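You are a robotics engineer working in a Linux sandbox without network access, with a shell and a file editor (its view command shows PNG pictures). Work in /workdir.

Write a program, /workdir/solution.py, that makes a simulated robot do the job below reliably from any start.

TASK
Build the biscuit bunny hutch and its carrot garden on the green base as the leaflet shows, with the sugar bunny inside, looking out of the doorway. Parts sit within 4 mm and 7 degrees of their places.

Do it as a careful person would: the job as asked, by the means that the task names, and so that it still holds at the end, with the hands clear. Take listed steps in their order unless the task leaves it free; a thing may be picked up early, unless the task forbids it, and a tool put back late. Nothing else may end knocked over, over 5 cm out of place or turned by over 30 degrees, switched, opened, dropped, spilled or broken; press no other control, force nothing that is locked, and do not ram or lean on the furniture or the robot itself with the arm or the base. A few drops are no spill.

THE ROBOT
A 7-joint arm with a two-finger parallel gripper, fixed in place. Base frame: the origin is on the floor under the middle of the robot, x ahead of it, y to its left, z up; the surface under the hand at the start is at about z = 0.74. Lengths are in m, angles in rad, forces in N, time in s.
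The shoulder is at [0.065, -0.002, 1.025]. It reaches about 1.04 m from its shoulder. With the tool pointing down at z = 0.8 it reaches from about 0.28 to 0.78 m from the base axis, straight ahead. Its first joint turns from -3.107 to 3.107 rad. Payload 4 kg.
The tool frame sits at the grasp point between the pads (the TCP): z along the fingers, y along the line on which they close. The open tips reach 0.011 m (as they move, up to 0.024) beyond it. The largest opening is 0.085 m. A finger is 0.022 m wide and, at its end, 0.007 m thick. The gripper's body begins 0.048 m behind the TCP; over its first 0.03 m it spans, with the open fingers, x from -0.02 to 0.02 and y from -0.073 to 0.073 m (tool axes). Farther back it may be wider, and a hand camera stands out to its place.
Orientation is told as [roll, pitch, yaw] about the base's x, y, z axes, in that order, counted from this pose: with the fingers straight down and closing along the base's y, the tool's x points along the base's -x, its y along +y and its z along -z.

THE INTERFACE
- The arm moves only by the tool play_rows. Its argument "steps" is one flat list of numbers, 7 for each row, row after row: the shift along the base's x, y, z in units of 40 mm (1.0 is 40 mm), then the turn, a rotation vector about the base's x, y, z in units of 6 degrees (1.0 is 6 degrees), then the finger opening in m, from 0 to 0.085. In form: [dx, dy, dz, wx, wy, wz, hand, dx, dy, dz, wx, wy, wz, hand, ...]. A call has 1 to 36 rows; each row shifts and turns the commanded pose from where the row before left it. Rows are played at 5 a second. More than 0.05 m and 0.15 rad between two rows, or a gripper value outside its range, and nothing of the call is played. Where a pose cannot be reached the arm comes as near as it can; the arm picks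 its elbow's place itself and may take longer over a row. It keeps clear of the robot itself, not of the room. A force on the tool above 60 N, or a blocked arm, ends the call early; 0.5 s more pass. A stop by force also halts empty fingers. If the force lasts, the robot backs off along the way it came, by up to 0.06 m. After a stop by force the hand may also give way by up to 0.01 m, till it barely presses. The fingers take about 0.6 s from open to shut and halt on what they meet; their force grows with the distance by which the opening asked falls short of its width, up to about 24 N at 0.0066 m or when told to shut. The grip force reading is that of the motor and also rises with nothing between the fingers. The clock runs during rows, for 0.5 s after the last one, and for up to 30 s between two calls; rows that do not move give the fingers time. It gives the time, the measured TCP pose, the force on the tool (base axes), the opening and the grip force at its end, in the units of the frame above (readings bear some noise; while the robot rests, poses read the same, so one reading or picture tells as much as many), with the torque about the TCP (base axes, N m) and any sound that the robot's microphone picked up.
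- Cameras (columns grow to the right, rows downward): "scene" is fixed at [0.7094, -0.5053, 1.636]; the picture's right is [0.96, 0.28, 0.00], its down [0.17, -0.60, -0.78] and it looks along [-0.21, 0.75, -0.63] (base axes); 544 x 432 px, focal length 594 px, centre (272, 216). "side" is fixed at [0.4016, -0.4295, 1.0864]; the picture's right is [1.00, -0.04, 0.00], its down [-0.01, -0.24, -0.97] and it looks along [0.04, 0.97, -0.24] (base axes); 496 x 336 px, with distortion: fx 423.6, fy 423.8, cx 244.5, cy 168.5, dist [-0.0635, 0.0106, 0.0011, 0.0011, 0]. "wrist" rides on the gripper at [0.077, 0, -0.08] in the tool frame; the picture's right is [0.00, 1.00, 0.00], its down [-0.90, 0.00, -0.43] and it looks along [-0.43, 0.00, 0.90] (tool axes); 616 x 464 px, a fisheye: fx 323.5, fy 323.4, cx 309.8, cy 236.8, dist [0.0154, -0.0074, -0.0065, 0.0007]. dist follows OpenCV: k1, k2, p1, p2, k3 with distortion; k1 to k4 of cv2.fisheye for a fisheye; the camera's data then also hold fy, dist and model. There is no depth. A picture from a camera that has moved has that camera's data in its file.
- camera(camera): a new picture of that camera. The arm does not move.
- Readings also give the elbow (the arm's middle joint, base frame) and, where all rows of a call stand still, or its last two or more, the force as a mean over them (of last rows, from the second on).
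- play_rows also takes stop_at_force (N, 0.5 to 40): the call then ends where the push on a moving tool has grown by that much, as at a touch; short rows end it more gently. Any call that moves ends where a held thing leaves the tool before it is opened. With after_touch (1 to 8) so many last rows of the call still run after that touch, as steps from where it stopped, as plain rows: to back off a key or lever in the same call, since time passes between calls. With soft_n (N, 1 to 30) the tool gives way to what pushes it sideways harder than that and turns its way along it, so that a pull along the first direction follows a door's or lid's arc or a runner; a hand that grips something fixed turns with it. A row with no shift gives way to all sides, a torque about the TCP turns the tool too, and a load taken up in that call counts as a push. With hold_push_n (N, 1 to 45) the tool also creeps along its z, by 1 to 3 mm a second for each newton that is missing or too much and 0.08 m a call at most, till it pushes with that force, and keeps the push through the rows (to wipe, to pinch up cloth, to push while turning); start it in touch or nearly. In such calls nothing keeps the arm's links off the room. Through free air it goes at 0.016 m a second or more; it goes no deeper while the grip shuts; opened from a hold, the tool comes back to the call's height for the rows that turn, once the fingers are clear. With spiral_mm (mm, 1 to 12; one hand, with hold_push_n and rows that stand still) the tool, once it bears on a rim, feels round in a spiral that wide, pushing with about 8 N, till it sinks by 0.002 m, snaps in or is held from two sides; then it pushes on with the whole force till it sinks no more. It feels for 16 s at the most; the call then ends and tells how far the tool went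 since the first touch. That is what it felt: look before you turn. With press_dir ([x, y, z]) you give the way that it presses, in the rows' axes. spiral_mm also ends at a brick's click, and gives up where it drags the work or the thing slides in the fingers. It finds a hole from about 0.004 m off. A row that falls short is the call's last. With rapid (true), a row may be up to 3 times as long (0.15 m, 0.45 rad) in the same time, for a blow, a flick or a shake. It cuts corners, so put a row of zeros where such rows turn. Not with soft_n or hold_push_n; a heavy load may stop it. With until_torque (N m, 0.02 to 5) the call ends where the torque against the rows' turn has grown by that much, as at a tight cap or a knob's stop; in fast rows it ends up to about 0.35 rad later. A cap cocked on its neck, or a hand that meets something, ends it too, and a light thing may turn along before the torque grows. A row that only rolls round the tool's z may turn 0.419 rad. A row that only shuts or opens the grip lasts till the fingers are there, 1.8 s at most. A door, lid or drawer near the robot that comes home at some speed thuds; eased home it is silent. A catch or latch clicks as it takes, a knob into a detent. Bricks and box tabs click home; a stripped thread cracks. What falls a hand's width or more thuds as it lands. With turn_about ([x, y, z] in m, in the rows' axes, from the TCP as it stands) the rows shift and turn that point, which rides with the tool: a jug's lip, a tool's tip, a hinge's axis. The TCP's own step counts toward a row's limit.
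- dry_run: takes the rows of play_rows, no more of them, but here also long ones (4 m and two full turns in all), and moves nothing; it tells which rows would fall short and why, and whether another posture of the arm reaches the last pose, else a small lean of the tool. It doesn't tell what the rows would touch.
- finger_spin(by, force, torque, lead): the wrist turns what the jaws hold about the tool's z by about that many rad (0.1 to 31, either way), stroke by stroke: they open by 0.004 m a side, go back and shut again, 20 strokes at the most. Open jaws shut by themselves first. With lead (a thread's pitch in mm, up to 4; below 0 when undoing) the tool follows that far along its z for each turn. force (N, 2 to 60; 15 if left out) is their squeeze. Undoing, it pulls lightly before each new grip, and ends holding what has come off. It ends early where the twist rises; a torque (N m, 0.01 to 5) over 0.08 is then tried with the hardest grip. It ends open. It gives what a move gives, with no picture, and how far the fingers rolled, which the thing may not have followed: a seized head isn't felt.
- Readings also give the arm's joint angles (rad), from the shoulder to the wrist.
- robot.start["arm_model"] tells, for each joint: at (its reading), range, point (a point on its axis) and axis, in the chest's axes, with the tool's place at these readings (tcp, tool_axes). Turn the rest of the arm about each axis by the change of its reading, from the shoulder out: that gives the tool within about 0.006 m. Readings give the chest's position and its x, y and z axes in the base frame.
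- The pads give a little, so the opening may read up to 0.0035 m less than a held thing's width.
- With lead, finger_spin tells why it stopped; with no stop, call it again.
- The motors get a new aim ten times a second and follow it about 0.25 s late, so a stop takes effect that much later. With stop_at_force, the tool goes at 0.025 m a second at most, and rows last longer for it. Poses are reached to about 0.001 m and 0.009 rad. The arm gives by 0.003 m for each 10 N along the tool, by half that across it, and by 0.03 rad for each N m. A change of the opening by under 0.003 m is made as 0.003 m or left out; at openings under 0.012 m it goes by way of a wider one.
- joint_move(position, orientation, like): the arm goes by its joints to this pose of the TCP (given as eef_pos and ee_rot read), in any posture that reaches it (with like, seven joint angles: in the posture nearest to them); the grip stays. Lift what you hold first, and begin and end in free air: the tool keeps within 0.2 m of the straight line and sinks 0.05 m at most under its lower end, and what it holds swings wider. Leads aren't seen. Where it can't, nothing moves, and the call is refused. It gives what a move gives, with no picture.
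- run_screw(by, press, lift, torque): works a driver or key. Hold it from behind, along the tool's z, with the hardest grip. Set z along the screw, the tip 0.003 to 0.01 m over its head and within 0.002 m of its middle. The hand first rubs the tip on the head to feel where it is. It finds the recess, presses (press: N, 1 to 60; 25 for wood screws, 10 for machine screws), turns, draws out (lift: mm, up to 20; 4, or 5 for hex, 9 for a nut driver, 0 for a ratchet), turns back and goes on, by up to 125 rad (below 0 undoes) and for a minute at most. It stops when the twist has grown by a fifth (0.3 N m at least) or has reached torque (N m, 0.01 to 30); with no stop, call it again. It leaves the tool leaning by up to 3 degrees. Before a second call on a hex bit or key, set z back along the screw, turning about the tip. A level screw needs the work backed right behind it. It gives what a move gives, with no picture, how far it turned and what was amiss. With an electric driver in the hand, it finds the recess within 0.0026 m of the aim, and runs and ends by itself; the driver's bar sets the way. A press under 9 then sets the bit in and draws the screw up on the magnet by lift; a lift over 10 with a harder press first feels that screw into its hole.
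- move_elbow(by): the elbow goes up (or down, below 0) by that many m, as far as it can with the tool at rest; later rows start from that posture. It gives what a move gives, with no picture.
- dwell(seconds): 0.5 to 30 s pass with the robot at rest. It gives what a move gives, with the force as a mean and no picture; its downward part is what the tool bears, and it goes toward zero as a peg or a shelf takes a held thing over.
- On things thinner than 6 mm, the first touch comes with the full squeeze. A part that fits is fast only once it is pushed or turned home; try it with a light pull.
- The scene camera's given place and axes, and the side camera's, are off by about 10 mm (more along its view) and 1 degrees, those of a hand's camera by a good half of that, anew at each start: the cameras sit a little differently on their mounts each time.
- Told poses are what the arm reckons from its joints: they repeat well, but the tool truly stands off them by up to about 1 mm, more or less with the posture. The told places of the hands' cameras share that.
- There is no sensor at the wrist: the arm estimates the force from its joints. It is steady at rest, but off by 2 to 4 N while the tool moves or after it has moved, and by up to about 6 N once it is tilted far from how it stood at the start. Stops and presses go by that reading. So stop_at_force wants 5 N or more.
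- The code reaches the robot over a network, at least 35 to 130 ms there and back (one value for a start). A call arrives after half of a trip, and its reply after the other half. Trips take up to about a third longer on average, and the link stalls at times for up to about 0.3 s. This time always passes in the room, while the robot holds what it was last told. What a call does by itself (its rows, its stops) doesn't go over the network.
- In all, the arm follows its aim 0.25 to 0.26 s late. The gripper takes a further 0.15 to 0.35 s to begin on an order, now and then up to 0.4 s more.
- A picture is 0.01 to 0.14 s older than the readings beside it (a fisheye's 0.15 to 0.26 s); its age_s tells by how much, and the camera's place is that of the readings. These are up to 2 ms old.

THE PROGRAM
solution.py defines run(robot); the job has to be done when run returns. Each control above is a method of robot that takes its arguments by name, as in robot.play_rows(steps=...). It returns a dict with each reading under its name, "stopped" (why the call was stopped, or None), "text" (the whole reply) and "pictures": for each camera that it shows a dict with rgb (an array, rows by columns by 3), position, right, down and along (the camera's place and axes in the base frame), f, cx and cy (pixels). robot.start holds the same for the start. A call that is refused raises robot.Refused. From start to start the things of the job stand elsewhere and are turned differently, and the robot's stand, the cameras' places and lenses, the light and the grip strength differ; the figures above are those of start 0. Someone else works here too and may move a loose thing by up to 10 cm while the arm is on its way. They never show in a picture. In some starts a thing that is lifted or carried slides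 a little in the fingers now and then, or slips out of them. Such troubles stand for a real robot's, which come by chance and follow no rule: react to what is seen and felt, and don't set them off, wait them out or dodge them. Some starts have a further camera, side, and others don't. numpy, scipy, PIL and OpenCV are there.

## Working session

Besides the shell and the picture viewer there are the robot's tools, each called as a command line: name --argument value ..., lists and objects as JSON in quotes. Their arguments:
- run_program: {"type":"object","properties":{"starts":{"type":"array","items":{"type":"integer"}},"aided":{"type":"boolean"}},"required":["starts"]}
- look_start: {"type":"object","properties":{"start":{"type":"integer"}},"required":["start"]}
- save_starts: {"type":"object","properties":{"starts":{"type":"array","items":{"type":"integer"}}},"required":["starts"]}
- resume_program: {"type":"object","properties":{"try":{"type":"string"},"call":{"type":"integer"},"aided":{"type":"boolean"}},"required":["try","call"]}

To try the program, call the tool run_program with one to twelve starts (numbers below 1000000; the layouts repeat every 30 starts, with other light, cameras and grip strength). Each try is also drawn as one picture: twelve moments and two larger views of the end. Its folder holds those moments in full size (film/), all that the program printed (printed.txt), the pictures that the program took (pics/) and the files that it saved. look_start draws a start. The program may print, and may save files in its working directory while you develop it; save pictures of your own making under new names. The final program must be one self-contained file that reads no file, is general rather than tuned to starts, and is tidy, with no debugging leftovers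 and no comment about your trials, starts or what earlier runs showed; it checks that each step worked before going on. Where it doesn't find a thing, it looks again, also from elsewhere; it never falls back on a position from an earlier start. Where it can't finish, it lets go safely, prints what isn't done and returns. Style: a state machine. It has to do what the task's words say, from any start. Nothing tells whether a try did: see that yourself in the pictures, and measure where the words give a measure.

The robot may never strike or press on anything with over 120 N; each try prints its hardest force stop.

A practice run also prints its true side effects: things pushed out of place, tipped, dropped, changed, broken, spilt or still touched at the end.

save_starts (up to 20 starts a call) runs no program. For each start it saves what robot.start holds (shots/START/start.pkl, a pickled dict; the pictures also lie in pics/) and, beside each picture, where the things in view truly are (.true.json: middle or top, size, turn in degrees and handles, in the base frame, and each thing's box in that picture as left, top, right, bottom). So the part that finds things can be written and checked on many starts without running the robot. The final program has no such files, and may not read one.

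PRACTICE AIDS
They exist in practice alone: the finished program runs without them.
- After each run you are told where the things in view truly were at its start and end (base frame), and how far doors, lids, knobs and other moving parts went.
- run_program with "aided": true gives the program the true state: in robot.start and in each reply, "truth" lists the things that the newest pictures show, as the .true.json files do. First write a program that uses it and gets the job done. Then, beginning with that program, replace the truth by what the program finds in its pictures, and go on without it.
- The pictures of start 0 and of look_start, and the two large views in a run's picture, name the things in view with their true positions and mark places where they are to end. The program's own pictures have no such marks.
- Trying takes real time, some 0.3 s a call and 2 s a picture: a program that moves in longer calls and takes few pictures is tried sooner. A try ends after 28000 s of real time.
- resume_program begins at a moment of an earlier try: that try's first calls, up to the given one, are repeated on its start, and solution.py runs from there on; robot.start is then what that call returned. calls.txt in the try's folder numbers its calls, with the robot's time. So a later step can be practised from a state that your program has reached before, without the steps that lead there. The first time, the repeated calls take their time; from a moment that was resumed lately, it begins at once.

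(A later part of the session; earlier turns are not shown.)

View /workdir/view/a.png

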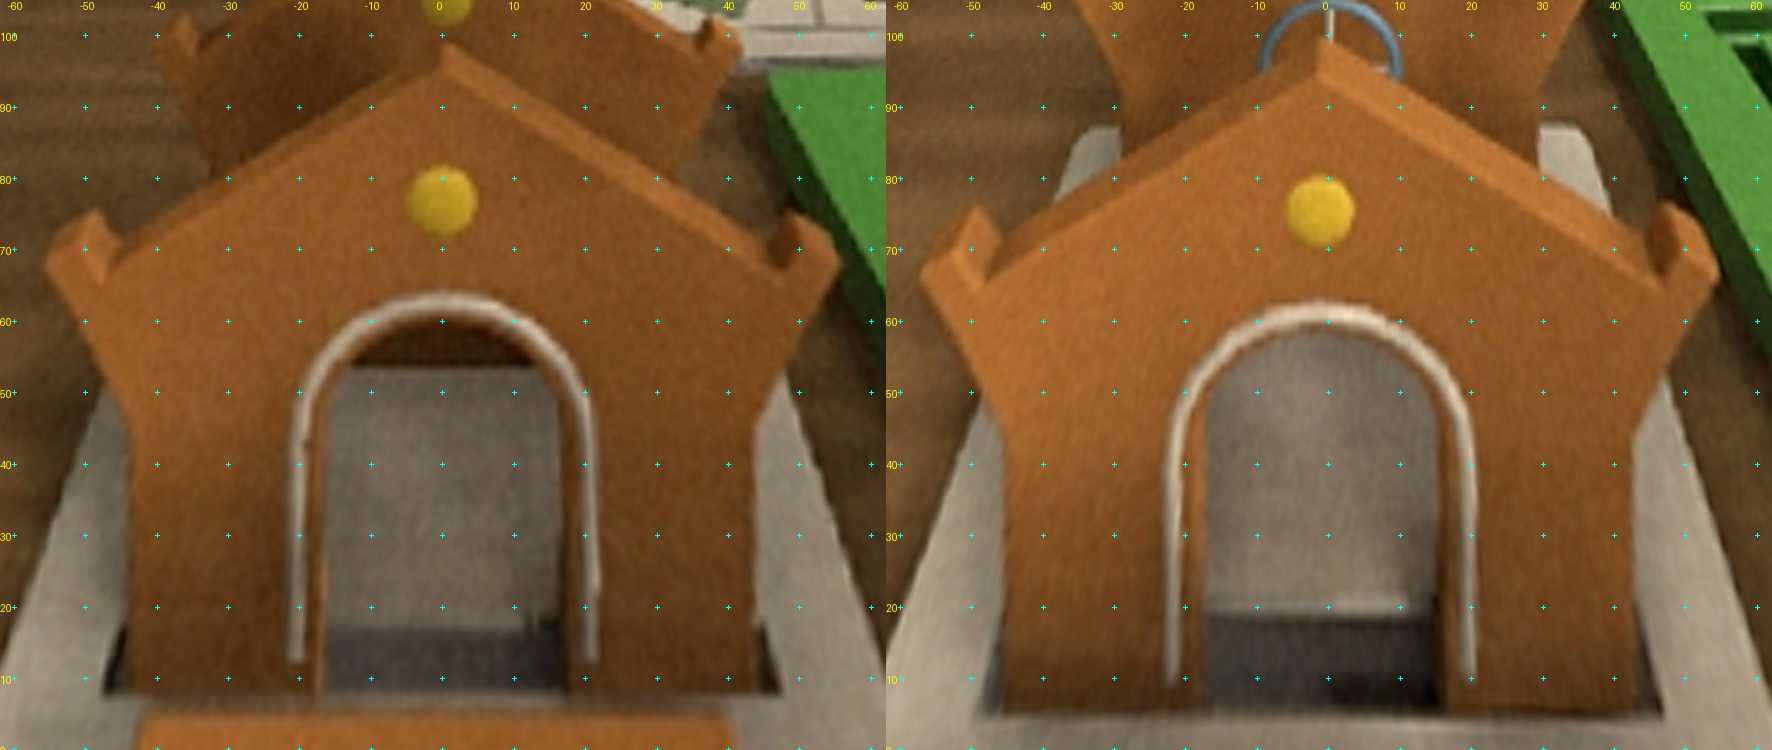

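View /workdir/view/b.png

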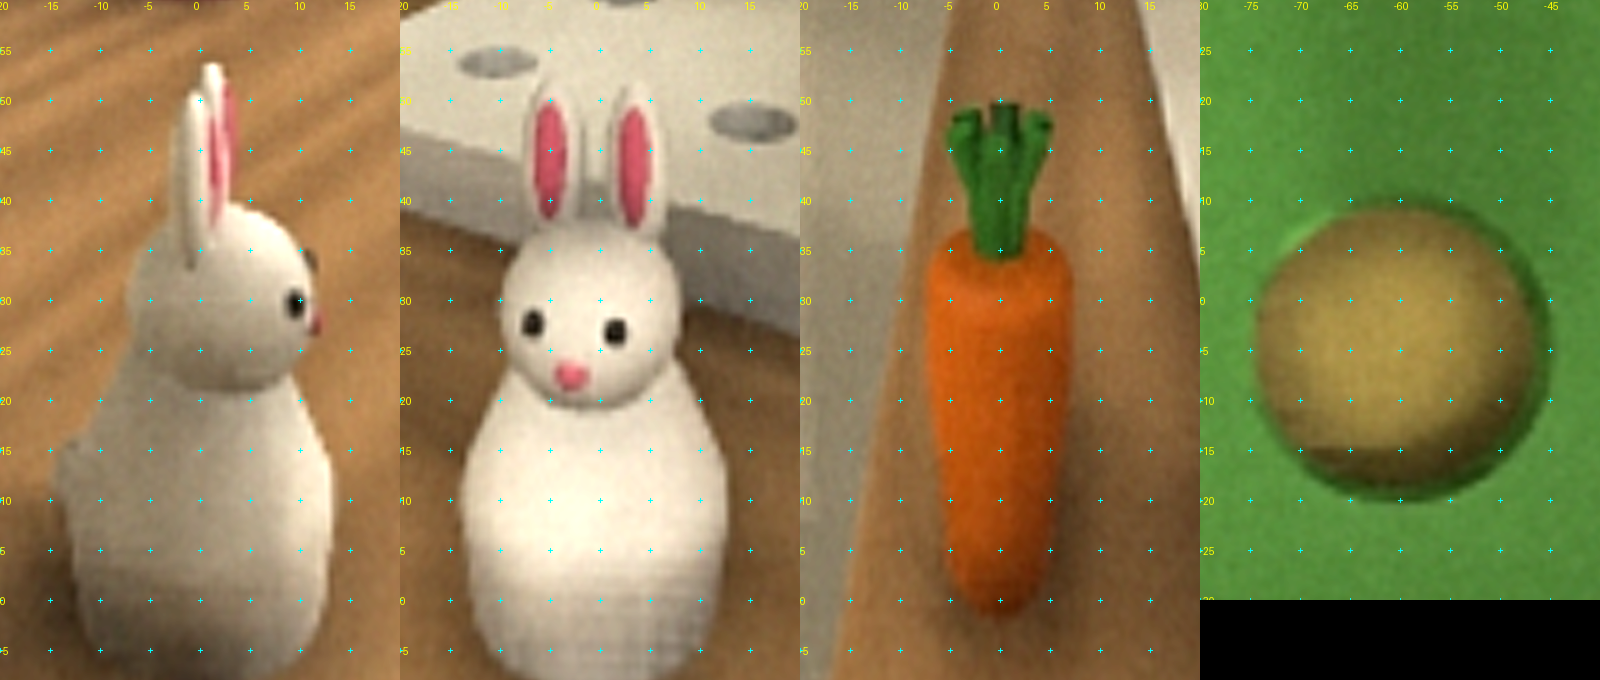

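```bash
cd /workdir && ls -la . src dev runs view 2>/dev/null | head -120
```

```text
.:
total 48
drwxr-xr-x  9 agent agent 4096 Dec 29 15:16 .
drwxr-xr-x 22 root  root  4096 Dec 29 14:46 ..
drwxr-xr-x  2 agent agent 4096 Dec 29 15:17 dev
drwxr-xr-x  2 agent agent 4096 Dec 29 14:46 pics
drwxr-xr-x 11 agent agent 4096 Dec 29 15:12 runs
drwxr-xr-x 40 agent agent 4096 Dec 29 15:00 shots
-rw-r--r--  1 agent agent 5459 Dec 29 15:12 solution.py
drwxr-xr-x  2 agent agent 4096 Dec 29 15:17 src
drwxr-xr-x  3 agent agent 4096 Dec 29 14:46 start0
-rw-r--r--  1 agent agent  272 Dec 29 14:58 tools_truth.py
drwxr-xr-x  2 agent agent 4096 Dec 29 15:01 view

dev:
total 56
drwxr-xr-x 2 agent agent 4096 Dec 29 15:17 .
drwxr-xr-x 9 agent agent 4096 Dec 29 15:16 ..
-rw-r--r-- 1 agent agent 2524 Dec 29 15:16 cal007.pkl
-rw-r--r-- 1 agent agent 1778 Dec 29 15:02 camlib.py
-rw-r--r-- 1 agent agent 3131 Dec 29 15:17 dv.py
-rw-r--r-- 1 agent agent 1171 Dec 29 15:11 rect.py
-rw-r--r-- 1 agent agent  551 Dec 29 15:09 sheet.py
-rw-r--r-- 1 agent agent  598 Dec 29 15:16 t1.py
-rw-r--r-- 1 agent agent 1459 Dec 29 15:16 t2.py
-rw-r--r-- 1 agent agent  784 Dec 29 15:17 t3.py
-rw-r--r-- 1 agent agent  668 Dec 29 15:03 x1.py
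-rw-r--r-- 1 agent agent 2077 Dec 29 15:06 x2.py
-rw-r--r-- 1 agent agent 1698 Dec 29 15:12 x3.py
-rw-r--r-- 1 agent agent 3761 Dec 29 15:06 xlib.py

runs:
total 44
drwxr-xr-x 11 agent agent 4096 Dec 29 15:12 .
drwxr-xr-x  9 agent agent 4096 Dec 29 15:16 ..
drwxr-xr-x  3 agent agent 4096 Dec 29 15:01 003_start2
drwxr-xr-x  4 agent agent 4096 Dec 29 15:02 004_start2
drwxr-xr-x  4 agent agent 4096 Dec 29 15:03 005_start2
drwxr-xr-x  4 agent agent 4096 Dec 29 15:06 006_start3
drwxr-xr-x  4 agent agent 4096 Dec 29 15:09 007_start3
drwxr-xr-x  4 agent agent 4096 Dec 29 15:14 008_start0
drwxr-xr-x  4 agent agent 4096 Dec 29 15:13 008_start13
drwxr-xr-x  4 agent agent 4096 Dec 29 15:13 008_start7
drwxr-xr-x  4 agent agent 4096 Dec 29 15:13 008_start9

src:
total 36
drwxr-xr-x 2 agent agent  4096 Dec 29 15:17 .
drwxr-xr-x 9 agent agent  4096 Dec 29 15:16 ..
-rw-r--r-- 1 agent agent  8184 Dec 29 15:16 a_geometry.py
-rw-r--r-- 1 agent agent  1323 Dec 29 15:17 b_models.py
-rw-r--r-- 1 agent agent 13798 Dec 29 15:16 c_vision.py

view:
total 24612
drwxr-xr-x 2 agent agent    4096 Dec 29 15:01 .
drwxr-xr-x 9 agent agent    4096 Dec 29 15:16 ..
-rw-r--r-- 1 agent agent 1039159 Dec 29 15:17 a.png
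-rw-r--r-- 1 agent agent  833015 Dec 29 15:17 b.png
-rw-r--r-- 1 agent agent 1734197 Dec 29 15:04 c.png
-rw-r--r-- 1 agent agent 2117000 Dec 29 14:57 scenes0.png
-rw-r--r-- 1 agent agent 3081489 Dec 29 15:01 scenes12.png
-rw-r--r-- 1 agent agent  751284 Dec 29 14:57 scenes18.png
-rw-r--r-- 1 agent agent 3196282 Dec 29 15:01 scenes21.png
-rw-r--r-- 1 agent agent 1935657 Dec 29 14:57 scenes6.png
-rw-r--r-- 1 agent agent 3465005 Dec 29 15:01 wrists0.png
-rw-r--r-- 1 agent agent 3570677 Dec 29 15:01 wrists18.png
-rw-r--r-- 1 agent agent 3452241 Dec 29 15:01 wrists9.png
```

```bash
cd /workdir && cat src/a_geometry.py src/b_models.py
```

```text
"""Builds the biscuit bunny hutch and its carrot garden.

The parts are known by their shapes. The wrist camera finds them by fitting those shapes to the
edges in its pictures: on the table, in the fingers and in their places. A small planner picks
grasps and ways that keep the hand clear of everything else, and a state machine takes the
leaflet's steps in order, checking each one before it goes on.
"""
import itertools

import cv2
import numpy as np
from scipy import ndimage
from scipy.spatial import ConvexHull
from scipy.spatial.transform import Rotation

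MM = 0.001
DEG = np.pi / 180
UP = np.array([0.0, 0.0, 1.0])


# ---------------------------------------------------------------------------------------------
# Poses: 4 x 4 matrices
# ---------------------------------------------------------------------------------------------

def unit(v):
    v = np.asarray(v, float)
    return v / np.maximum(np.linalg.norm(v, axis=-1, keepdims=True), 1e-12)


def length(v):
    return float(np.linalg.norm(v))


def wrap(angle):
    return (angle + np.pi) % (2 * np.pi) - np.pi


def pose(rotation=np.eye(3), position=(0.0, 0.0, 0.0)):
    T = np.eye(4)
    T[:3, :3], T[:3, 3] = rotation, position
    return T


def shift(x=0.0, y=0.0, z=0.0):
    return pose(position=(x, y, z))


def turn(x=0.0, y=0.0, z=0.0):
    """The pose that turns by this rotation vector."""
    return pose(cv2.Rodrigues(np.array([x, y, z], float))[0])


def inverse(T):
    return pose(T[:3, :3].T, -T[:3, :3].T @ T[:3, 3])


def carry(T, points):
    return np.asarray(points, float) @ T[:3, :3].T + T[:3, 3]


def rotation_vector(R):
    return Rotation.from_matrix(R[:3, :3]).as_rotvec()


def nudged(T, step):
    """T shifted by step[:3] and turned about its own origin by step[3:], both in its own axes."""
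    return T @ shift(*step[:3]) @ turn(*step[3:])


def offset(A, B):
    """The step for which nudged(A, step) is B."""
    D = inverse(A) @ B
    return np.r_[D[:3, 3], rotation_vector(D)]


def turned_about(T, point, vector):
    """T turned by a rotation vector about a point, both in the outer frame."""
    return shift(*point) @ turn(*vector) @ shift(*-np.asarray(point)) @ T


def upright_on(axis):
    """A rotation whose z is the given axis."""
    side = np.cross(UP, axis)
    return turn(*unit(side if length(side) > 1e-9 else (1, 0, 0)) * np.arctan2(length(side), axis[2]))


def heading(T):
    return float(np.arctan2(T[1, 0], T[0, 0]))


def tilt(T):
    return float(np.arccos(np.clip(T[2, 2], -1, 1)))


# ---------------------------------------------------------------------------------------------
# Shapes: unions of convex solids, with sampled edges
# ---------------------------------------------------------------------------------------------

class Solid:
    """The convex hull of some points, given in mm, and its colour."""

    def __init__(self, points, colour):
        self.hull = ConvexHull(np.asarray(points, float) * MM)
        self.points = self.hull.points[self.hull.vertices]
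        self.colour = colour
        planes = self.hull.equations
        planes = planes[np.unique(planes.round(5), axis=0, return_index=True)[1]]
        self.normals, self.levels = planes[:, :3], planes[:, 3]
        self.middle = (self.points.min(0) + self.points.max(0)) / 2
        self.radius = np.linalg.norm(self.points - self.middle, axis=1).max()

    def distance(self, points):
        """Signed distance to the surface; short of the true one off edges and corners."""
        return (points @ self.normals.T + self.levels).max(-1)

    def entry(self, eye, rays):
        """How far each unit ray runs from the eye till it enters the solid; inf if it misses."""
        found = np.full(len(rays), np.inf)
        to = self.middle - eye
        near = np.flatnonzero(to @ to - (rays @ to) ** 2 < self.radius ** 2)
        if len(near):
            slope = rays[near] @ self.normals.T
            t = -(self.normals @ eye + self.levels) / np.where(np.abs(slope) < 1e-9, 1e-9, slope)
            enter = np.where(slope <= -1e-9, t, -np.inf).max(1)
            leave = np.where(slope > -1e-9, t, np.inf).min(1)
            found[near] = np.where((enter < leave) & (enter > 0), enter, np.inf)
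        return found

    def edge_samples(self, spacing):
        """Rows of point, piece of edge, and the normals of the two faces that meet there."""
        hull, rows = self.hull, []
        for face, neighbours in enumerate(hull.neighbors):
            for k, other in enumerate(neighbours):
                normals = hull.equations[[face, other], :3]
                if other > face and normals[0] @ normals[1] < 0.99999:
                    a, b = hull.points[np.delete(hull.simplices[face], k)]
                    n = max(1, round(length(b - a) / spacing))
                    rows += [[a + (b - a) * (i + 0.5) / n, (b - a) / n, *normals] for i in range(n)]
        return np.array(rows)


class Marks:
    """Closed outlines on a level face, between a colour outside them and another within."""

    def __init__(self, outlines, level, outside, within, spacing):
        rows = []
        for outline in outlines:
            corners = np.c_[np.asarray(outline, float), np.full(len(outline), level)] * MM
            for a, b in zip(corners, np.roll(corners, -1, 0)):
                n = max(1, round(length(b - a) / spacing))
                rows += [[a + (b - a) * (i + 0.5) / n, (b - a) / n] for i in range(n)]
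        self.points, self.pieces = np.array(rows).transpose(1, 0, 2)
        self.outside, self.within = outside, within


class Shape:
    """A rigid thing made of convex solids."""

    def __init__(self, solids, marks=None, spacing=2 * MM, creases=False):
        self.solids, self.marks, self.creases, self.spacing = solids, marks, creases, spacing
        self.corners = np.vstack([s.points for s in solids])
        self.middle = (self.corners.min(0) + self.corners.max(0)) / 2
        self.radius = np.linalg.norm(self.corners - self.middle, axis=1).max()
        self.colours = np.array([s.colour for s in solids])
        self._edges = None

    def edges(self):
        """Samples of the edges that lie on the outside, and the solid that each belongs to."""
        if self._edges is None:
            rows, owners = [], []
            for i, solid in enumerate(self.solids):
                samples = solid.edge_samples(self.spacing)
                for other in self.solids:
                    if other is not solid:
                        samples = samples[other.distance(samples[:, 0]) > 0.05 * MM]
                rows.append(samples)
                owners.append(np.full(len(samples), i))
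            self._edges = (*np.vstack(rows).transpose(1, 0, 2), np.concatenate(owners))
        return self._edges

    def entry(self, eye, rays):
        """For each ray, how far it runs to the shape and which solid it meets."""
        runs = np.array([s.entry(eye, rays) for s in self.solids])
        return runs.min(0), runs.argmin(0)

    def distance(self, points):
        return np.min([s.distance(points) for s in self.solids], axis=0)


def rectangle(x, y, width, depth):
    return [(x + i * width / 2, y + j * depth / 2) for i, j in ((-1, -1), (1, -1), (1, 1), (-1, 1))]


def circle(x, y, radius, sides=20):
    angles = (np.arange(sides) + 0.5) * 2 * np.pi / sides
    return np.c_[x + radius * np.cos(angles), y + radius * np.sin(angles)]


def rounded(width, depth, radius):
    return [(x + np.sign(x) * (width / 2 - radius), y + np.sign(y) * (depth / 2 - radius))
            for x, y in circle(0, 0, radius, 12)]


def box(xs, ys, zs):
    return list(itertools.product(xs, ys, zs))


def slab(outline, bottom, top):
    return [(x, y, z) for x, y in outline for z in (bottom, top)]


def panel(outline, thickness):
    return [(x, y, z) for x, z in outline for y in (-thickness / 2, thickness / 2)]


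def lathe(profile, sides=20):
    return [(x, y, z) for radius, z in profile for x, y in circle(0, 0, radius, sides)]


def egg(middle, radii, rings=7, sides=14):
    angles = (np.arange(rings) + 0.5) * np.pi / rings
    return np.array(lathe(zip(np.sin(angles), np.cos(angles)), sides)) * 1.02 * radii + middle


COLOURS = {"green": ((-0.55, -0.68), (0.3, 0.35), 0.1)}
TABLE = 0.74
def base_shape(gy=37,gl=90.3,hx=-60,wx=39,wl=59.8,w=8.4,fx=62,fy=50,fl=74.4,ex=112,c0=40,c1=80,cy=19,cr=7):
    sl=[rectangle(hx,s*gy,gl,w) for s in(-1,1)]+[rectangle(hx+s*wx,0,w,wl) for s in(-1,1)]+[rectangle(fx,s*fy,fl,w) for s in(-1,1)]+[rectangle(ex,0,w,fl)]
    sl+=[circle(x,s*cy,cr,14) for x in(c0,c1) for s in(-1,1)]
    return Shape([Solid(slab(rounded(256,132,5),0,16),"green")],Marks(sl,16,"green","hollow",3*MM),spacing=4*MM)
BASE=base_shape()
_hands={}
def tip_reach(gap):
    """How far the finger tips stand beyond the TCP at this opening."""
    return np.sqrt(57.5 ** 2 - (gap / MM / 2 - 5.5) ** 2) * MM - 33.3 * MM
def fingers(gap):
    key = round(gap / MM * 2)
    if key not in _hands:
        half, tip = key / 4, tip_reach(gap) / MM
        pieces = [box((-11.5, 11.5), (half - 0.3, half + 7.5), (tip - 38, tip + 0.5)),
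                  box((-8, 8), (half + 7, half + 14), (tip - 38, tip - 5)),
                  box((-15, 15), (half, half + 33), (tip - 52, tip - 35)) + box((-20, 20), (6, 75), (-80, -62))]
        _hands[key] = Shape([Solid(np.multiply(p, (1, side, 1)), "dark") for p in pieces for side in (-1, 1)]
                            + [Solid(box((-20, 20), (-42, 42), (-100, -48)), "dark")])
    return _hands[key]
```

```bash
cd /workdir && cat src/c_vision.py
```

```text
# ---------------------------------------------------------------------------------------------
# Pictures and the fitting of shapes to their edges
# ---------------------------------------------------------------------------------------------

class View:
    """One picture with its camera. A wrist picture also knows the hand that took it."""

    def __init__(self, picture, white=None, tool=None, gap=None):
        axes = np.array([picture["right"], picture["down"], picture["along"]], float).T
        u, _, vt = np.linalg.svd(axes)
        self.told = pose(u @ vt, picture["position"])
        self.T = self.told
        self.focal = np.array([picture["f"], picture.get("fy", picture["f"])], float)
        self.centre = np.array([picture["cx"], picture["cy"]], float)
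        self.fisheye = picture.get("model") == "fisheye"
        self.dist = np.array(picture.get("dist", np.zeros(5)), float)
        self.tool, self.gap = tool, gap
        image = cv2.GaussianBlur(np.asarray(picture["rgb"], np.float32), (0, 0), 0.6)
        self.white = white_of(image) if white is None else white
        image = image / self.white.astype(np.float32)
        self.image = image / np.float32(np.percentile(image[::4, ::4].mean(2), 92))
        self.size = np.array(self.image.shape[1::-1])

    @property
    def eye(self):
        return self.T[:3, 3]

    def project(self, points):
        X = (points - self.eye) @ self.T[:3, :3]
        k = self.dist
        if self.fisheye:
            r = np.maximum(np.hypot(X[..., 0], X[..., 1]), 1e-12)
            t = np.minimum(np.arctan2(r, X[..., 2]), 1.5)
            t2 = t * t
            scale = t * (1 + t2 * (k[0] + t2 * (k[1] + t2 * (k[2] + t2 * k[3])))) / r
        else:
            z = np.maximum(X[..., 2], 1e-3)
            r2 = np.minimum((X[..., 0] ** 2 + X[..., 1] ** 2) / z ** 2, 1.0)
            scale = (1 + r2 * (k[0] + r2 * (k[1] + r2 * k[4]))) / z
        return X[..., :2] * scale[..., None] * self.focal + self.centre

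    def rays(self, pixels):
        q = (np.asarray(pixels, float) - self.centre) / self.focal
        bent = np.maximum(np.linalg.norm(q, axis=-1), 1e-9)
        k, t = self.dist, bent
        for _ in range(5):
            t2 = t * t
            rest = k[2] + t2 * k[3] if self.fisheye else k[4]
            t = bent / (1 + t2 * (k[0] + t2 * (k[1] + t2 * rest)))
        angle = t if self.fisheye else np.arctan(t)
        local = np.concatenate([q * (np.sin(angle) / bent)[..., None], np.cos(angle)[..., None]], -1)
        return local @ self.T[:3, :3].T

    def holds(self, pixels, border=3):
        inside = ((pixels > border) & (pixels < self.size - 1 - border)).all(-1)
        if self.fisheye:
            inside &= np.linalg.norm((pixels - self.centre) / self.focal, axis=-1) < 1.02
        return inside

    def sample(self, pixels, image=None):
        """The picture's values at an array of pixels of any shape."""
        image = self.image if image is None else image
        flat = np.asarray(pixels, np.float32).reshape(-1, 2)
        padded = np.zeros((len(flat) // 1024 * 1024 + 1024, 2), np.float32)
        padded[:len(flat)] = flat
        values = cv2.remap(image, padded.reshape(-1, 1024, 2), None, cv2.INTER_LINEAR)
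        return values.reshape(len(padded), -1)[:len(flat)].reshape(pixels.shape[:-1] + image.shape[2:])

    def hand(self):
        """The fingers as things that hide others."""
        return [] if self.tool is None else [(fingers(self.gap), self.tool)]


def white_of(image):
    """The colour of white things in a picture, scaled to a mean of one."""
    pixels = image[::3, ::3].reshape(-1, 3)
    top = pixels.max(1)
    pale = pixels[(top - pixels.min(1) < 0.4 * top) & (top < 250)]
    bright = pale[pale.sum(1) >= np.percentile(pale.sum(1), 85)]
    white = np.median(bright, 0)
    return white / white.mean()


def hue_of(rgb):
    """Two measures of colour that hardly depend on brightness: red and blue against green."""
    logs = np.log(np.maximum(rgb, 0) + 0.04)
    return logs[..., 0] - logs[..., 1], logs[..., 2] - logs[..., 1]


def likeness(rgb, colour):
    """0 to 1: how well pixels agree with a named colour."""
    brightness = rgb.mean(-1)
    if colour == "dark":
        return np.clip((0.6 - brightness) / 0.25, 0, 1)
    (red, blue), (red_spread, blue_spread), dimmest = COLOURS[colour]
    a, b = hue_of(rgb)
    off = ((a - red) / red_spread) ** 2 + ((b - blue) / blue_spread) ** 2
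    return np.clip(2 * brightness / dimmest - 1, 0, 1) / (1 + off ** 2)


def hidden(eye, points, things, slack=1 * MM):
    """Which of the points lie behind one of the things, each a shape with its pose."""
    reach = np.linalg.norm(points - eye, axis=1)
    rays = (points - eye) / reach[:, None]
    covered = np.zeros(len(points), bool)
    for shape, T in things:
        to = carry(T, shape.middle) - eye
        near = ~covered & (to @ to - (rays @ to) ** 2 < shape.radius ** 2)
        if near.any():
            runs = shape.entry(carry(inverse(T), eye), rays[near] @ T[:3, :3])[0]
            covered[near] = runs < reach[near] - slack
    return covered


class Outline:
    """The edges of a shape that a view should show: points, outward normals and colours."""

    def __init__(self, shape, T, view, others=()):
        eye = carry(inverse(T), view.eye)
        points, pieces, first, second, owners = shape.edges()
        rays = unit(points - eye)
        a, b = (first * rays).sum(1), (second * rays).sum(1)
        rim = a * b < 0
        crease = shape.creases & (a < -0.1) & (b < -0.1) & ((first * second).sum(1) < 0.7)
        normals = np.where(rim[:, None], first * np.abs(b)[:, None] + second * np.abs(a)[:, None],
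                           np.cross(pieces, rays))
        keep = rim | crease
        points, pieces, owners, crease = points[keep], pieces[keep], owners[keep], crease[keep]
        normals = unit(normals[keep])
        pixel = np.linalg.norm(points - eye, axis=1) / view.focal[0]
        inner = shape.colours[owners].astype("U8")
        outer = np.where(crease, "crease", "any").astype("U8")
        keep = np.ones(len(points), bool)
        if len(shape.solids) > 1:
            reach = pixel * view.focal[0]
            runs_in, met_in = shape.entry(eye, unit(points - eye - normals * pixel[:, None] * 0.7))
            runs_out, met_out = shape.entry(eye, unit(points - eye + normals * pixel[:, None] * 1.5))
            backed = np.isfinite(runs_out) & ~crease
            outer[backed] = shape.colours[met_out[backed]]
            keep = (met_in == owners) & np.isfinite(runs_in) & (outer != inner)
            keep &= ~(backed & (runs_out < reach - 2 * MM)) & ~(crease & (met_out != owners))
        points, pieces, normals, inner, outer = (x[keep] for x in (points, pieces, normals, inner, outer))
        marks = shape.marks
        if marks is not None and eye[2] > marks.points[0, 2]:
            keep = ~hidden(eye, marks.points, [(shape, pose())])
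            points = np.vstack([points, marks.points[keep]])
            pieces = np.vstack([pieces, marks.pieces[keep]])
            normals = np.vstack([normals, unit(np.cross(marks.pieces, marks.points - eye))[keep]])
            inner = np.r_[inner, np.full(keep.sum(), marks.outside)]
            outer = np.r_[outer, np.full(keep.sum(), marks.within)]
        span = np.linalg.norm(np.cross(pieces, unit(points - eye)), axis=1)
        points, normals = carry(T, points), normals @ T[:3, :3].T
        pixel = np.linalg.norm(points - view.eye, axis=1) / view.focal[0]
        keep = view.holds(view.project(points))
        for side in (-2, 2):
            keep[keep] = ~hidden(view.eye, (points + side * normals * pixel[:, None])[keep],
                                 [*others, *view.hand()], 2.5 * MM)
        self.points, self.normals, self.pixel = points[keep], normals[keep], pixel[keep]
        self.inner, self.outer = inner[keep], outer[keep]
        self.span = (span / pixel)[keep]
        self.view = view

    def evidence(self, reach):
        """Along each normal, pixel by pixel: how much it looks like this edge, and the contrast."""
        steps = np.arange(-reach - 2, reach + 3)
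        across = self.points[:, None] + self.normals[:, None] * (self.pixel[:, None] * steps)[..., None]
        rgb = self.view.sample(self.view.project(across))
        contrast = np.linalg.norm(rgb[:, 2:] - rgb[:, :-2], axis=-1)
        before, after = rgb[:, :-4], rgb[:, 4:]
        score = contrast[:, 1:-1] / (rgb[:, 2:-2].mean(-1) + 0.15)
        score = score ** 2 / (score ** 2 + 0.09 ** 2)
        for inner, outer in set(zip(self.inner, self.outer)):
            rows = (self.inner == inner) & (self.outer == outer)
            agree = likeness(before[rows], inner)
            if outer == "hollow":
                light = before[rows].mean(-1)
                agree *= (light / np.maximum.accumulate(light + 1e-6, 1)) ** 3
                agree *= np.clip(4 * (1 - after[rows].mean(-1) / (light + 1e-6)), 0, 1)
            elif outer == "any":
                agree *= 1 - 0.6 * likeness(after[rows], inner)
            elif outer == "crease":
                agree *= 0.7 * likeness(after[rows], inner)
            else:
                agree *= 0.3 + 0.7 * likeness(after[rows], outer)
            score[rows] *= agree
        peak = (contrast[:, 1:-1] >= contrast[:, :-2]) & (contrast[:, 1:-1] > contrast[:, 2:])
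        return score * peak, contrast

    def measure(self, reach):
        """How many pixels outward the picture has each edge point, and how surely."""
        score, contrast = self.evidence(reach)
        steps = np.arange(-reach, reach + 1)
        best = (score * np.exp(-0.5 * (steps / (0.8 * reach)) ** 2)).argmax(1)
        rows = np.arange(len(best))
        low, mid, high = (contrast[rows, best + i] for i in range(3))
        between = np.clip(0.5 * (high - low) / np.maximum(2 * mid - low - high, 1e-6), -0.5, 0.5)
        return steps[best] + between, score[rows, best]

    def slopes(self, T):
        """How each edge point moves outward, in pixels, as pose T is nudged."""
        normals = self.normals @ T[:3, :3]
        return np.c_[normals, np.cross(carry(inverse(T), self.points), normals)] / self.pixel[:, None]


def robust_step(slopes, misses, weights, stiffness, pull, scale):
    """The step that best explains the misses, against a prior; also how well it is pinned down."""
    step = np.zeros(slopes.shape[1])
    for width in scale * np.array([2.0, 1.4, 1.0, 1.0]):
        trust = weights / (1 + ((misses - slopes @ step) / width) ** 2) ** 2
        information = slopes.T @ (slopes * trust[:, None]) + stiffness
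        step = np.linalg.solve(information, slopes.T @ (trust * misses) + stiffness @ pull)
    return step, information


def weight_of(outline, sure, reach):
    return sure * np.minimum(outline.span, 6) / 6 / max(1.0, reach / 3) ** 2


def agreement(shape, T, views, others=()):
    """The share of the shape's outline that the views bear out, and that outline's length in px."""
    borne = total = 0.0
    for view in views:
        outline = Outline(shape, T, view, others)
        if len(outline.span):
            misses, sure = outline.measure(2)
            borne += (outline.span * sure * np.exp(-0.5 * (misses / 1.3) ** 2)).sum()
            total += outline.span.sum()
    return borne / max(total, 1e-6), total


def fit(shape, T, views, spread, others=(), reaches=(10, 6, 4, 3, 2), prior=None):
    """The pose near T at which the shape's edges lie on those in the views.

    spread says how far the pose may be from the prior (T if none), along and about its own axes.
    """
    prior = T if prior is None else prior
    stiffness = np.diag(1 / np.asarray(spread, float) ** 2)
    for reach in reaches:
        rows = []
        for view in views:
            outline = Outline(shape, T, view, others)
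            if len(outline.span):
                misses, sure = outline.measure(reach)
                rows.append(np.c_[outline.slopes(T), misses, weight_of(outline, sure, reach)])
        if not rows:
            break
        rows = np.vstack(rows)
        step, _ = robust_step(rows[:, :6], rows[:, 6], rows[:, 7], stiffness, offset(T, prior),
                              max(1.0, reach / 2.5))
        T = nudged(T, step)
    return T


def calibrate(T, views, reaches=(16, 16, 10, 6, 4, 3, 2, 2)):
    """Finds, from views of the base, its pose and how the camera truly sits on its mount."""
    prior, mount = T, pose()
    spread = np.r_[0.05, 0.05, 1 * MM, 0.1 * DEG, 0.1 * DEG, 0.3, 8 * MM, 8 * MM, 20 * MM, [1 * DEG] * 3,
                   ([0.3 * MM] * 3 + [0.02 * DEG] * 3) * len(views)]
    wobble = [pose() for _ in views]
    for reach in reaches:
        rows = []
        for i, view in enumerate(views):
            view.T = view.told @ mount @ wobble[i]
            outline = Outline(BASE, T, view)
            if len(outline.span):
                misses, sure = outline.measure(reach)
                slopes = np.zeros((len(misses), len(spread)))
                slopes[:, :6] = outline.slopes(T)
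                slopes[:, 6:12] = slopes[:, 12 + 6 * i:18 + 6 * i] = -outline.slopes(view.T)
                rows.append(np.c_[slopes, misses, weight_of(outline, sure, reach)])
        rows = np.vstack(rows)
        pull = np.concatenate([offset(T, prior)] + [offset(W, pose()) for W in [mount, *wobble]])
        step, _ = robust_step(rows[:, :-2], rows[:, -2], rows[:, -1], np.diag(1 / spread ** 2), pull,
                              max(1.0, reach / 2.5))
        T, mount = nudged(T, step[:6]), nudged(mount, step[6:12])
        wobble = [nudged(W, step[12 + 6 * i:18 + 6 * i]) for i, W in enumerate(wobble)]
    for view, W in zip(views, wobble):
        view.T = view.told @ mount @ W
    return T, mount
```

```bash
cd /workdir && cat dev/xlib.py dev/x3.py dev/dv.py tools_truth.py
```

```text
import numpy as np, time, pickle
from scipy.spatial.transform import Rotation as Rot
R0=np.diag([-1.,1,-1])
def rz(a): return Rot.from_rotvec([0,0,a]).as_matrix()
def rv(v): return Rot.from_rotvec(v).as_matrix()
CAMP=np.array([0.077,0,-0.08]); CAMR=np.array([[0,1,0],[-0.903,0,-0.429],[-0.429,0,0.903]]).T
class Arm:
    def __init__(s,robot):
        s.r=robot; s.take(robot.start); s.g=0.085; s.log=[]
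    def take(s,o):
        s.o=o; s.p=np.array(o['eef_pos']); s.R=Rot.from_euler('xyz',o['ee_rot']).as_matrix()@R0
        if o.get('truth'): s.truth=o['truth']
    def rows(s,p,R,g,step=0.04,turn=0.13,hold=0):
        d=np.array(p)-s.p; w=Rot.from_matrix(R@s.R.T).as_rotvec()
        n=max(1,int(np.ceil(max(np.linalg.norm(d)/step,np.linalg.norm(w)/turn))))
        return [list(d/n/0.04)+list(w/n/np.radians(6))+[g] for _ in range(n)]+[[0]*6+[g]]*hold
    def go(s,p,R=None,g=None,step=0.04,turn=0.13,hold=0,**kw):
        R=s.R if R is None else R
        if g is not None: s.g=g
        rows=s.rows(p,R,s.g,step,turn,hold)
        for i in range(0,len(rows),36):
            t=time.time()
            o=s.r.play_rows(steps=[float(x) for r in rows[i:i+36] for x in r],**kw); s.take(o)
            if o['stopped']: print('STOP',o['stopped']); break
        print('go err',((s.p-p)*1000).round(1),np.degrees(Rot.from_matrix(s.R@R.T).as_rotvec()).round(2),'F',o['force'],'gap',o['finger_gap'],o['grip_force'],'t',o['time'],'rt %.1f'%(time.time()-t),list(o.get('pictures',{})),'q',o['joint angles'])
        return o
    def pic(s,c='wrist',tag=''):
        t=time.time(); o=s.r.camera(camera=c); s.truth=o.get('truth')
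        s.log.append(dict(tag=tag,cam=c,pic=o['pictures'][c],p=s.p,R=s.R,truth=o.get('truth'),gap=s.o['finger_gap']))
        print('pic',len(s.log)-1,tag,c,'rt %.1f'%(time.time()-t))
        return o
    def save(s): pickle.dump(s.log,open('log.pkl','wb'))
def find(T,n):
    T=T['things'] if isinstance(T,dict) else T
    return [t for t in T if t['name']==n]
def look_pose(target,az,tilt,dist):
    """camera looks at target, heading az, tool tilted forward by tilt"""
    R=rz(az)@rv([0,-tilt,0])@R0
    along=R@CAMR[:,2]; return np.array(target)-along*dist-R@CAMP,R
SH=np.array([.06,0,1.025])
def wrap(a): return (a+np.pi)%(2*np.pi)-np.pi
def split(R):
    z=-R[:,2]; ax=np.cross([0,0,1.],z); s=np.linalg.norm(ax); sw=ax/max(s,1e-12)*np.arctan2(s,z[2])
    M=rv(-sw)@R@R0; return sw,np.arctan2(M[1,0],M[0,0])
def wrist_of(p,R): return p-R[:,2]*0.3095
def azim(p,R):
    w=wrist_of(p,R)-SH; return np.arctan2(w[1],w[0])
def reach(p,R): return np.linalg.norm(wrist_of(p,R)-SH)
def rel_yaw(p,R): return wrap(split(R)[1]-azim(p,R)+np.pi)
def fly(a,p,R,g=None,step=0.04,turn=0.13,zsafe=None):
    if g is not None: a.g=g
    s0,y0=split(a.R); s1,y1=split(R)
    r0=rel_yaw(a.p,a.R); q7=a.o['joint angles'][6]; r0+=2*np.pi*round((q7-r0)/(2*np.pi))
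    y0=r0-np.pi+azim(a.p,a.R); y1=rel_yaw(p,R)-np.pi+azim(p,R)
    n=max(1,int(np.ceil(max(np.linalg.norm(p-a.p)/step,(abs(y1-y0)+np.linalg.norm(s1-s0))/turn))))
    P=[a.p+(p-a.p)*i/n for i in range(n+1)]; Rs=[rv(s0+(s1-s0)*i/n)@rz(y0+(y1-y0)*i/n)@R0 for i in range(n+1)]
    if zsafe:
        for i in range(n+1): P[i]=P[i]+[0,0,max(0,min(zsafe-P[i][2],0.012*min(i,n-i)))]
    rows=[list((P[i+1]-P[i])/0.04)+list(Rot.from_matrix(Rs[i+1]@Rs[i].T).as_rotvec()/np.radians(6))+[a.g] for i in range(n)]
    rows+=[[0]*6+[a.g]]
    for i in range(0,len(rows),36):
        o=a.r.play_rows(steps=[float(x) for r in rows[i:i+36] for x in r]); a.take(o)
        if o['stopped']: print('STOP',o['stopped']); break
    print('fly err',((a.p-p)*1000).round(1),np.degrees(Rot.from_matrix(a.R@R.T).as_rotvec()).round(2),'reach %.3f rel %.2f'%(reach(p,R),rel_yaw(p,R)),'q',o['joint angles'])
    return o
def run(robot):
    a=Arm(robot); T=robot.start['truth']
    a.log.append(dict(tag='start',cam='wrist',pic=robot.start['pictures']['wrist'],p=a.p,R=a.R,truth=T,gap=0.085))
    b=find(T,'garden base')[0]; c=np.array([*b['centre'][:2],0]); yaw=np.radians(b['yaw']); G=rz(yaw); W=lambda *p:c+G@np.array(p)
    D=np.radians
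    def view(t,h,tilt,d,tag,zs=0.9):
        p,R=look_pose(t,yaw+D(h),D(tilt),d)
        for k in range(40):
            if reach(p,R)<0.72: break
            az=azim(p,R); Q=rv(np.array([np.sin(az),-np.cos(az),0])*D(1)); R=Q@R; p=t+Q@(p-t)
        fly(a,p,R,step=0.04,turn=0.14); a.pic(tag=tag)
    for u,v,h,tilt,d in [(-0.16,-0.07,0,0,0.33),(-0.02,0,0,-15,0.2),(0.06,-0.07,0,0,0.33),(0.30,-0.07,0,0,0.33),(0.30,-0.11,-90,-10,0.33),(0.08,-0.13,-90,-5,0.33),(0.03,0,-90,-25,0.22),(-0.2,-0.1,-90,-10,0.33),(-0.23,-0.07,-180,0,0.33),(0,0,-180,10,0.22),(0,-0.07,-180,0,0.33),(0.24,-0.07,-180,0,0.33)]:
        view(W(u,v,0.756),h,tilt,d,'survey')
    if abs(a.log[0]['p'][0]-0.194)<1e-4:
        for h,g in [(-180,0.085),(-180,0.02),(-90,0.02),(-135,0.02)]:
            fly(a,np.array([0.42,-0.05,0.90]),rz(D(h))@R0,g=g); a.go(a.p,hold=4); a.pic('side','hand'); a.pic('wrist','hand')
        for g in (0.04,0.014,0.007,0.0): a.go(a.p,g=g); a.pic('wrist','hand')
        print('SMALL')
        for d in [(0,0,0),(0,0,0),(.5,0,0),(.5,0,0),(.5,0,0),(.5,0,0),(-.5,0,0),(-.5,0,0),(0,1,0),(0,1,0),(0,-1,0),(0,0,-1),(0,0,-1),(0,0,-5),(0,0,-5),(0,0,10),(0,0,0),(20,0,0),(-20,0,0),(20,0,0),(-20,0,0)]:
            o=robot.play_rows(steps=[x/40 for x in d]+[0,0,0,0.0]); print(d,o['eef_pos'],o['ee_rot'],o['force'],o['time'])
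        o=robot.dwell(seconds=1); print(o['text'])
    a.save()
import glob,pickle,sys,time,json
for _f in sorted(glob.glob('/workdir/src/[a-y]_*.py')): exec(compile(open(_f).read(),_f,'exec'))
from PIL import Image,ImageDraw
np.set_printoptions(linewidth=200,precision=2,suppress=True)
def loadlog(run,tags=None):
    L=pickle.load(open(f'/workdir/runs/{run}/log.pkl','rb'))
    w=np.median([View(l['pic']).white for l in L[:13] if l['cam']=='wrist'],0)
    V=[]
    for l in L:
        v=View(l['pic'],w,pose(l['R'],l['p']),l['gap']) if l['cam']=='wrist' else View(l['pic']); v.tag=l['tag']; v.truth=l['truth']; v.rgb=l['pic']['rgb']; V.append(v)
    return V
def tpose(t,z=None):
    return shift(t['centre'][0],t['centre'][1],t['foot_top_z'][0] if z is None else z)@turn(z=t['yaw']*DEG)
def draw(view,items,others=(),sc=4,pad=14,size=None,gain=1.0,meas=True,full=False):
    O=[Outline(s,T,view,others) for s,T in items]
    allp=np.vstack([view.project(carry(T,s.corners)) for s,T in items])
    lo=np.maximum(allp.min(0)-pad,0).astype(int); hi=np.minimum(allp.max(0)+pad,view.size).astype(int)
    if full or (hi<=lo+4).any(): lo=np.array([0,0]);hi=view.size
    if size: sc=size/max(hi-lo)
    im=Image.fromarray(np.clip(view.image*210*gain,0,255).astype(np.uint8)).crop((*lo,*hi)).resize(tuple(((hi-lo)*sc).astype(int)),Image.BICUBIC); d=ImageDraw.Draw(im)
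    for o in O:
        if not len(o.span): continue
        uv=(view.project(o.points)-lo+0.5)*sc; m,s=o.measure(2)
        for (x,y),mm,ss in zip(uv,m,s):
            d.rectangle([x-.8,y-.8,x+.8,y+.8],fill=(0,255,255) if (ss>0.3 and abs(mm)<1.3) or not meas else (0,0,255))
    return im
def tile(ims,f,cols=3):
    w=max(i.size[0] for i in ims);h=max(i.size[1] for i in ims);W=Image.new('RGB',(w*cols,h*((len(ims)+cols-1)//cols)))
    for j,im in enumerate(ims): W.paste(im,((j%cols)*w,(j//cols)*h))
    W.save('/workdir/view/'+f)
def calibrated(run,n=13):
    V=loadlog(run); t=[t for t in V[0].truth if t['name']=='garden base'][0]; T,M=calibrate(tpose(t),V[:n])
    for v in V[n:]:
        if v.tool is not None: v.T=v.told@M
    return V,T,M
def rect(view,T,xr,yr,res=0.12,grid=10,y=0,gain=1.0,plane='xz'):
    xs=np.arange(xr[0],xr[1],res); ys=np.arange(yr[1],yr[0],-res); X,Y=np.meshgrid(xs,ys)
    P=np.stack([X,0*X+y,Y] if plane=='xz' else [X,Y,0*X+y],-1)*MM; uv=view.project(carry(T,P)).astype(np.float32)
    im=cv2.remap(view.rgb,uv[...,0],uv[...,1],cv2.INTER_CUBIC); im=Image.fromarray(np.clip(im*1.5*gain,0,255).astype(np.uint8)); d=ImageDraw.Draw(im)
    for x in np.arange(np.ceil(xr[0]/grid),xr[1]/grid)*grid:
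        d.text(((x-xr[0])/res-6,0),'%d'%x,fill=(255,255,0))
        for y in np.arange(np.ceil(yr[0]/grid),yr[1]/grid)*grid:
            a,b=(x-xr[0])/res,(yr[1]-y)/res; d.line([a-2,b,a+2,b],fill=(0,255,255)); d.line([a,b-2,a,b+2],fill=(0,255,255))
    for y in np.arange(np.ceil(yr[0]/grid),yr[1]/grid)*grid: d.text((0,(yr[1]-y)/res-5),'%d'%y,fill=(255,255,0))
    return im
def tf(V,name):
    out=[]
    for v in V:
        for t in (v.truth or []):
            if t['name']==name and not any(t['centre']==u['centre'] for u in out): out.append(t)
    return out
SC=np.array([MM,MM,MM,DEG,DEG,DEG])
import json,glob,pickle
def truth(i):
    th=[]
    for f in sorted(glob.glob(f'shots/{i}/pics/*.true.json')):
        for t in json.load(open(f))['things']:
            if not any(t['name']==u['name'] and t['centre']==u['centre'] for u in th): th.append(t)
    return th
```

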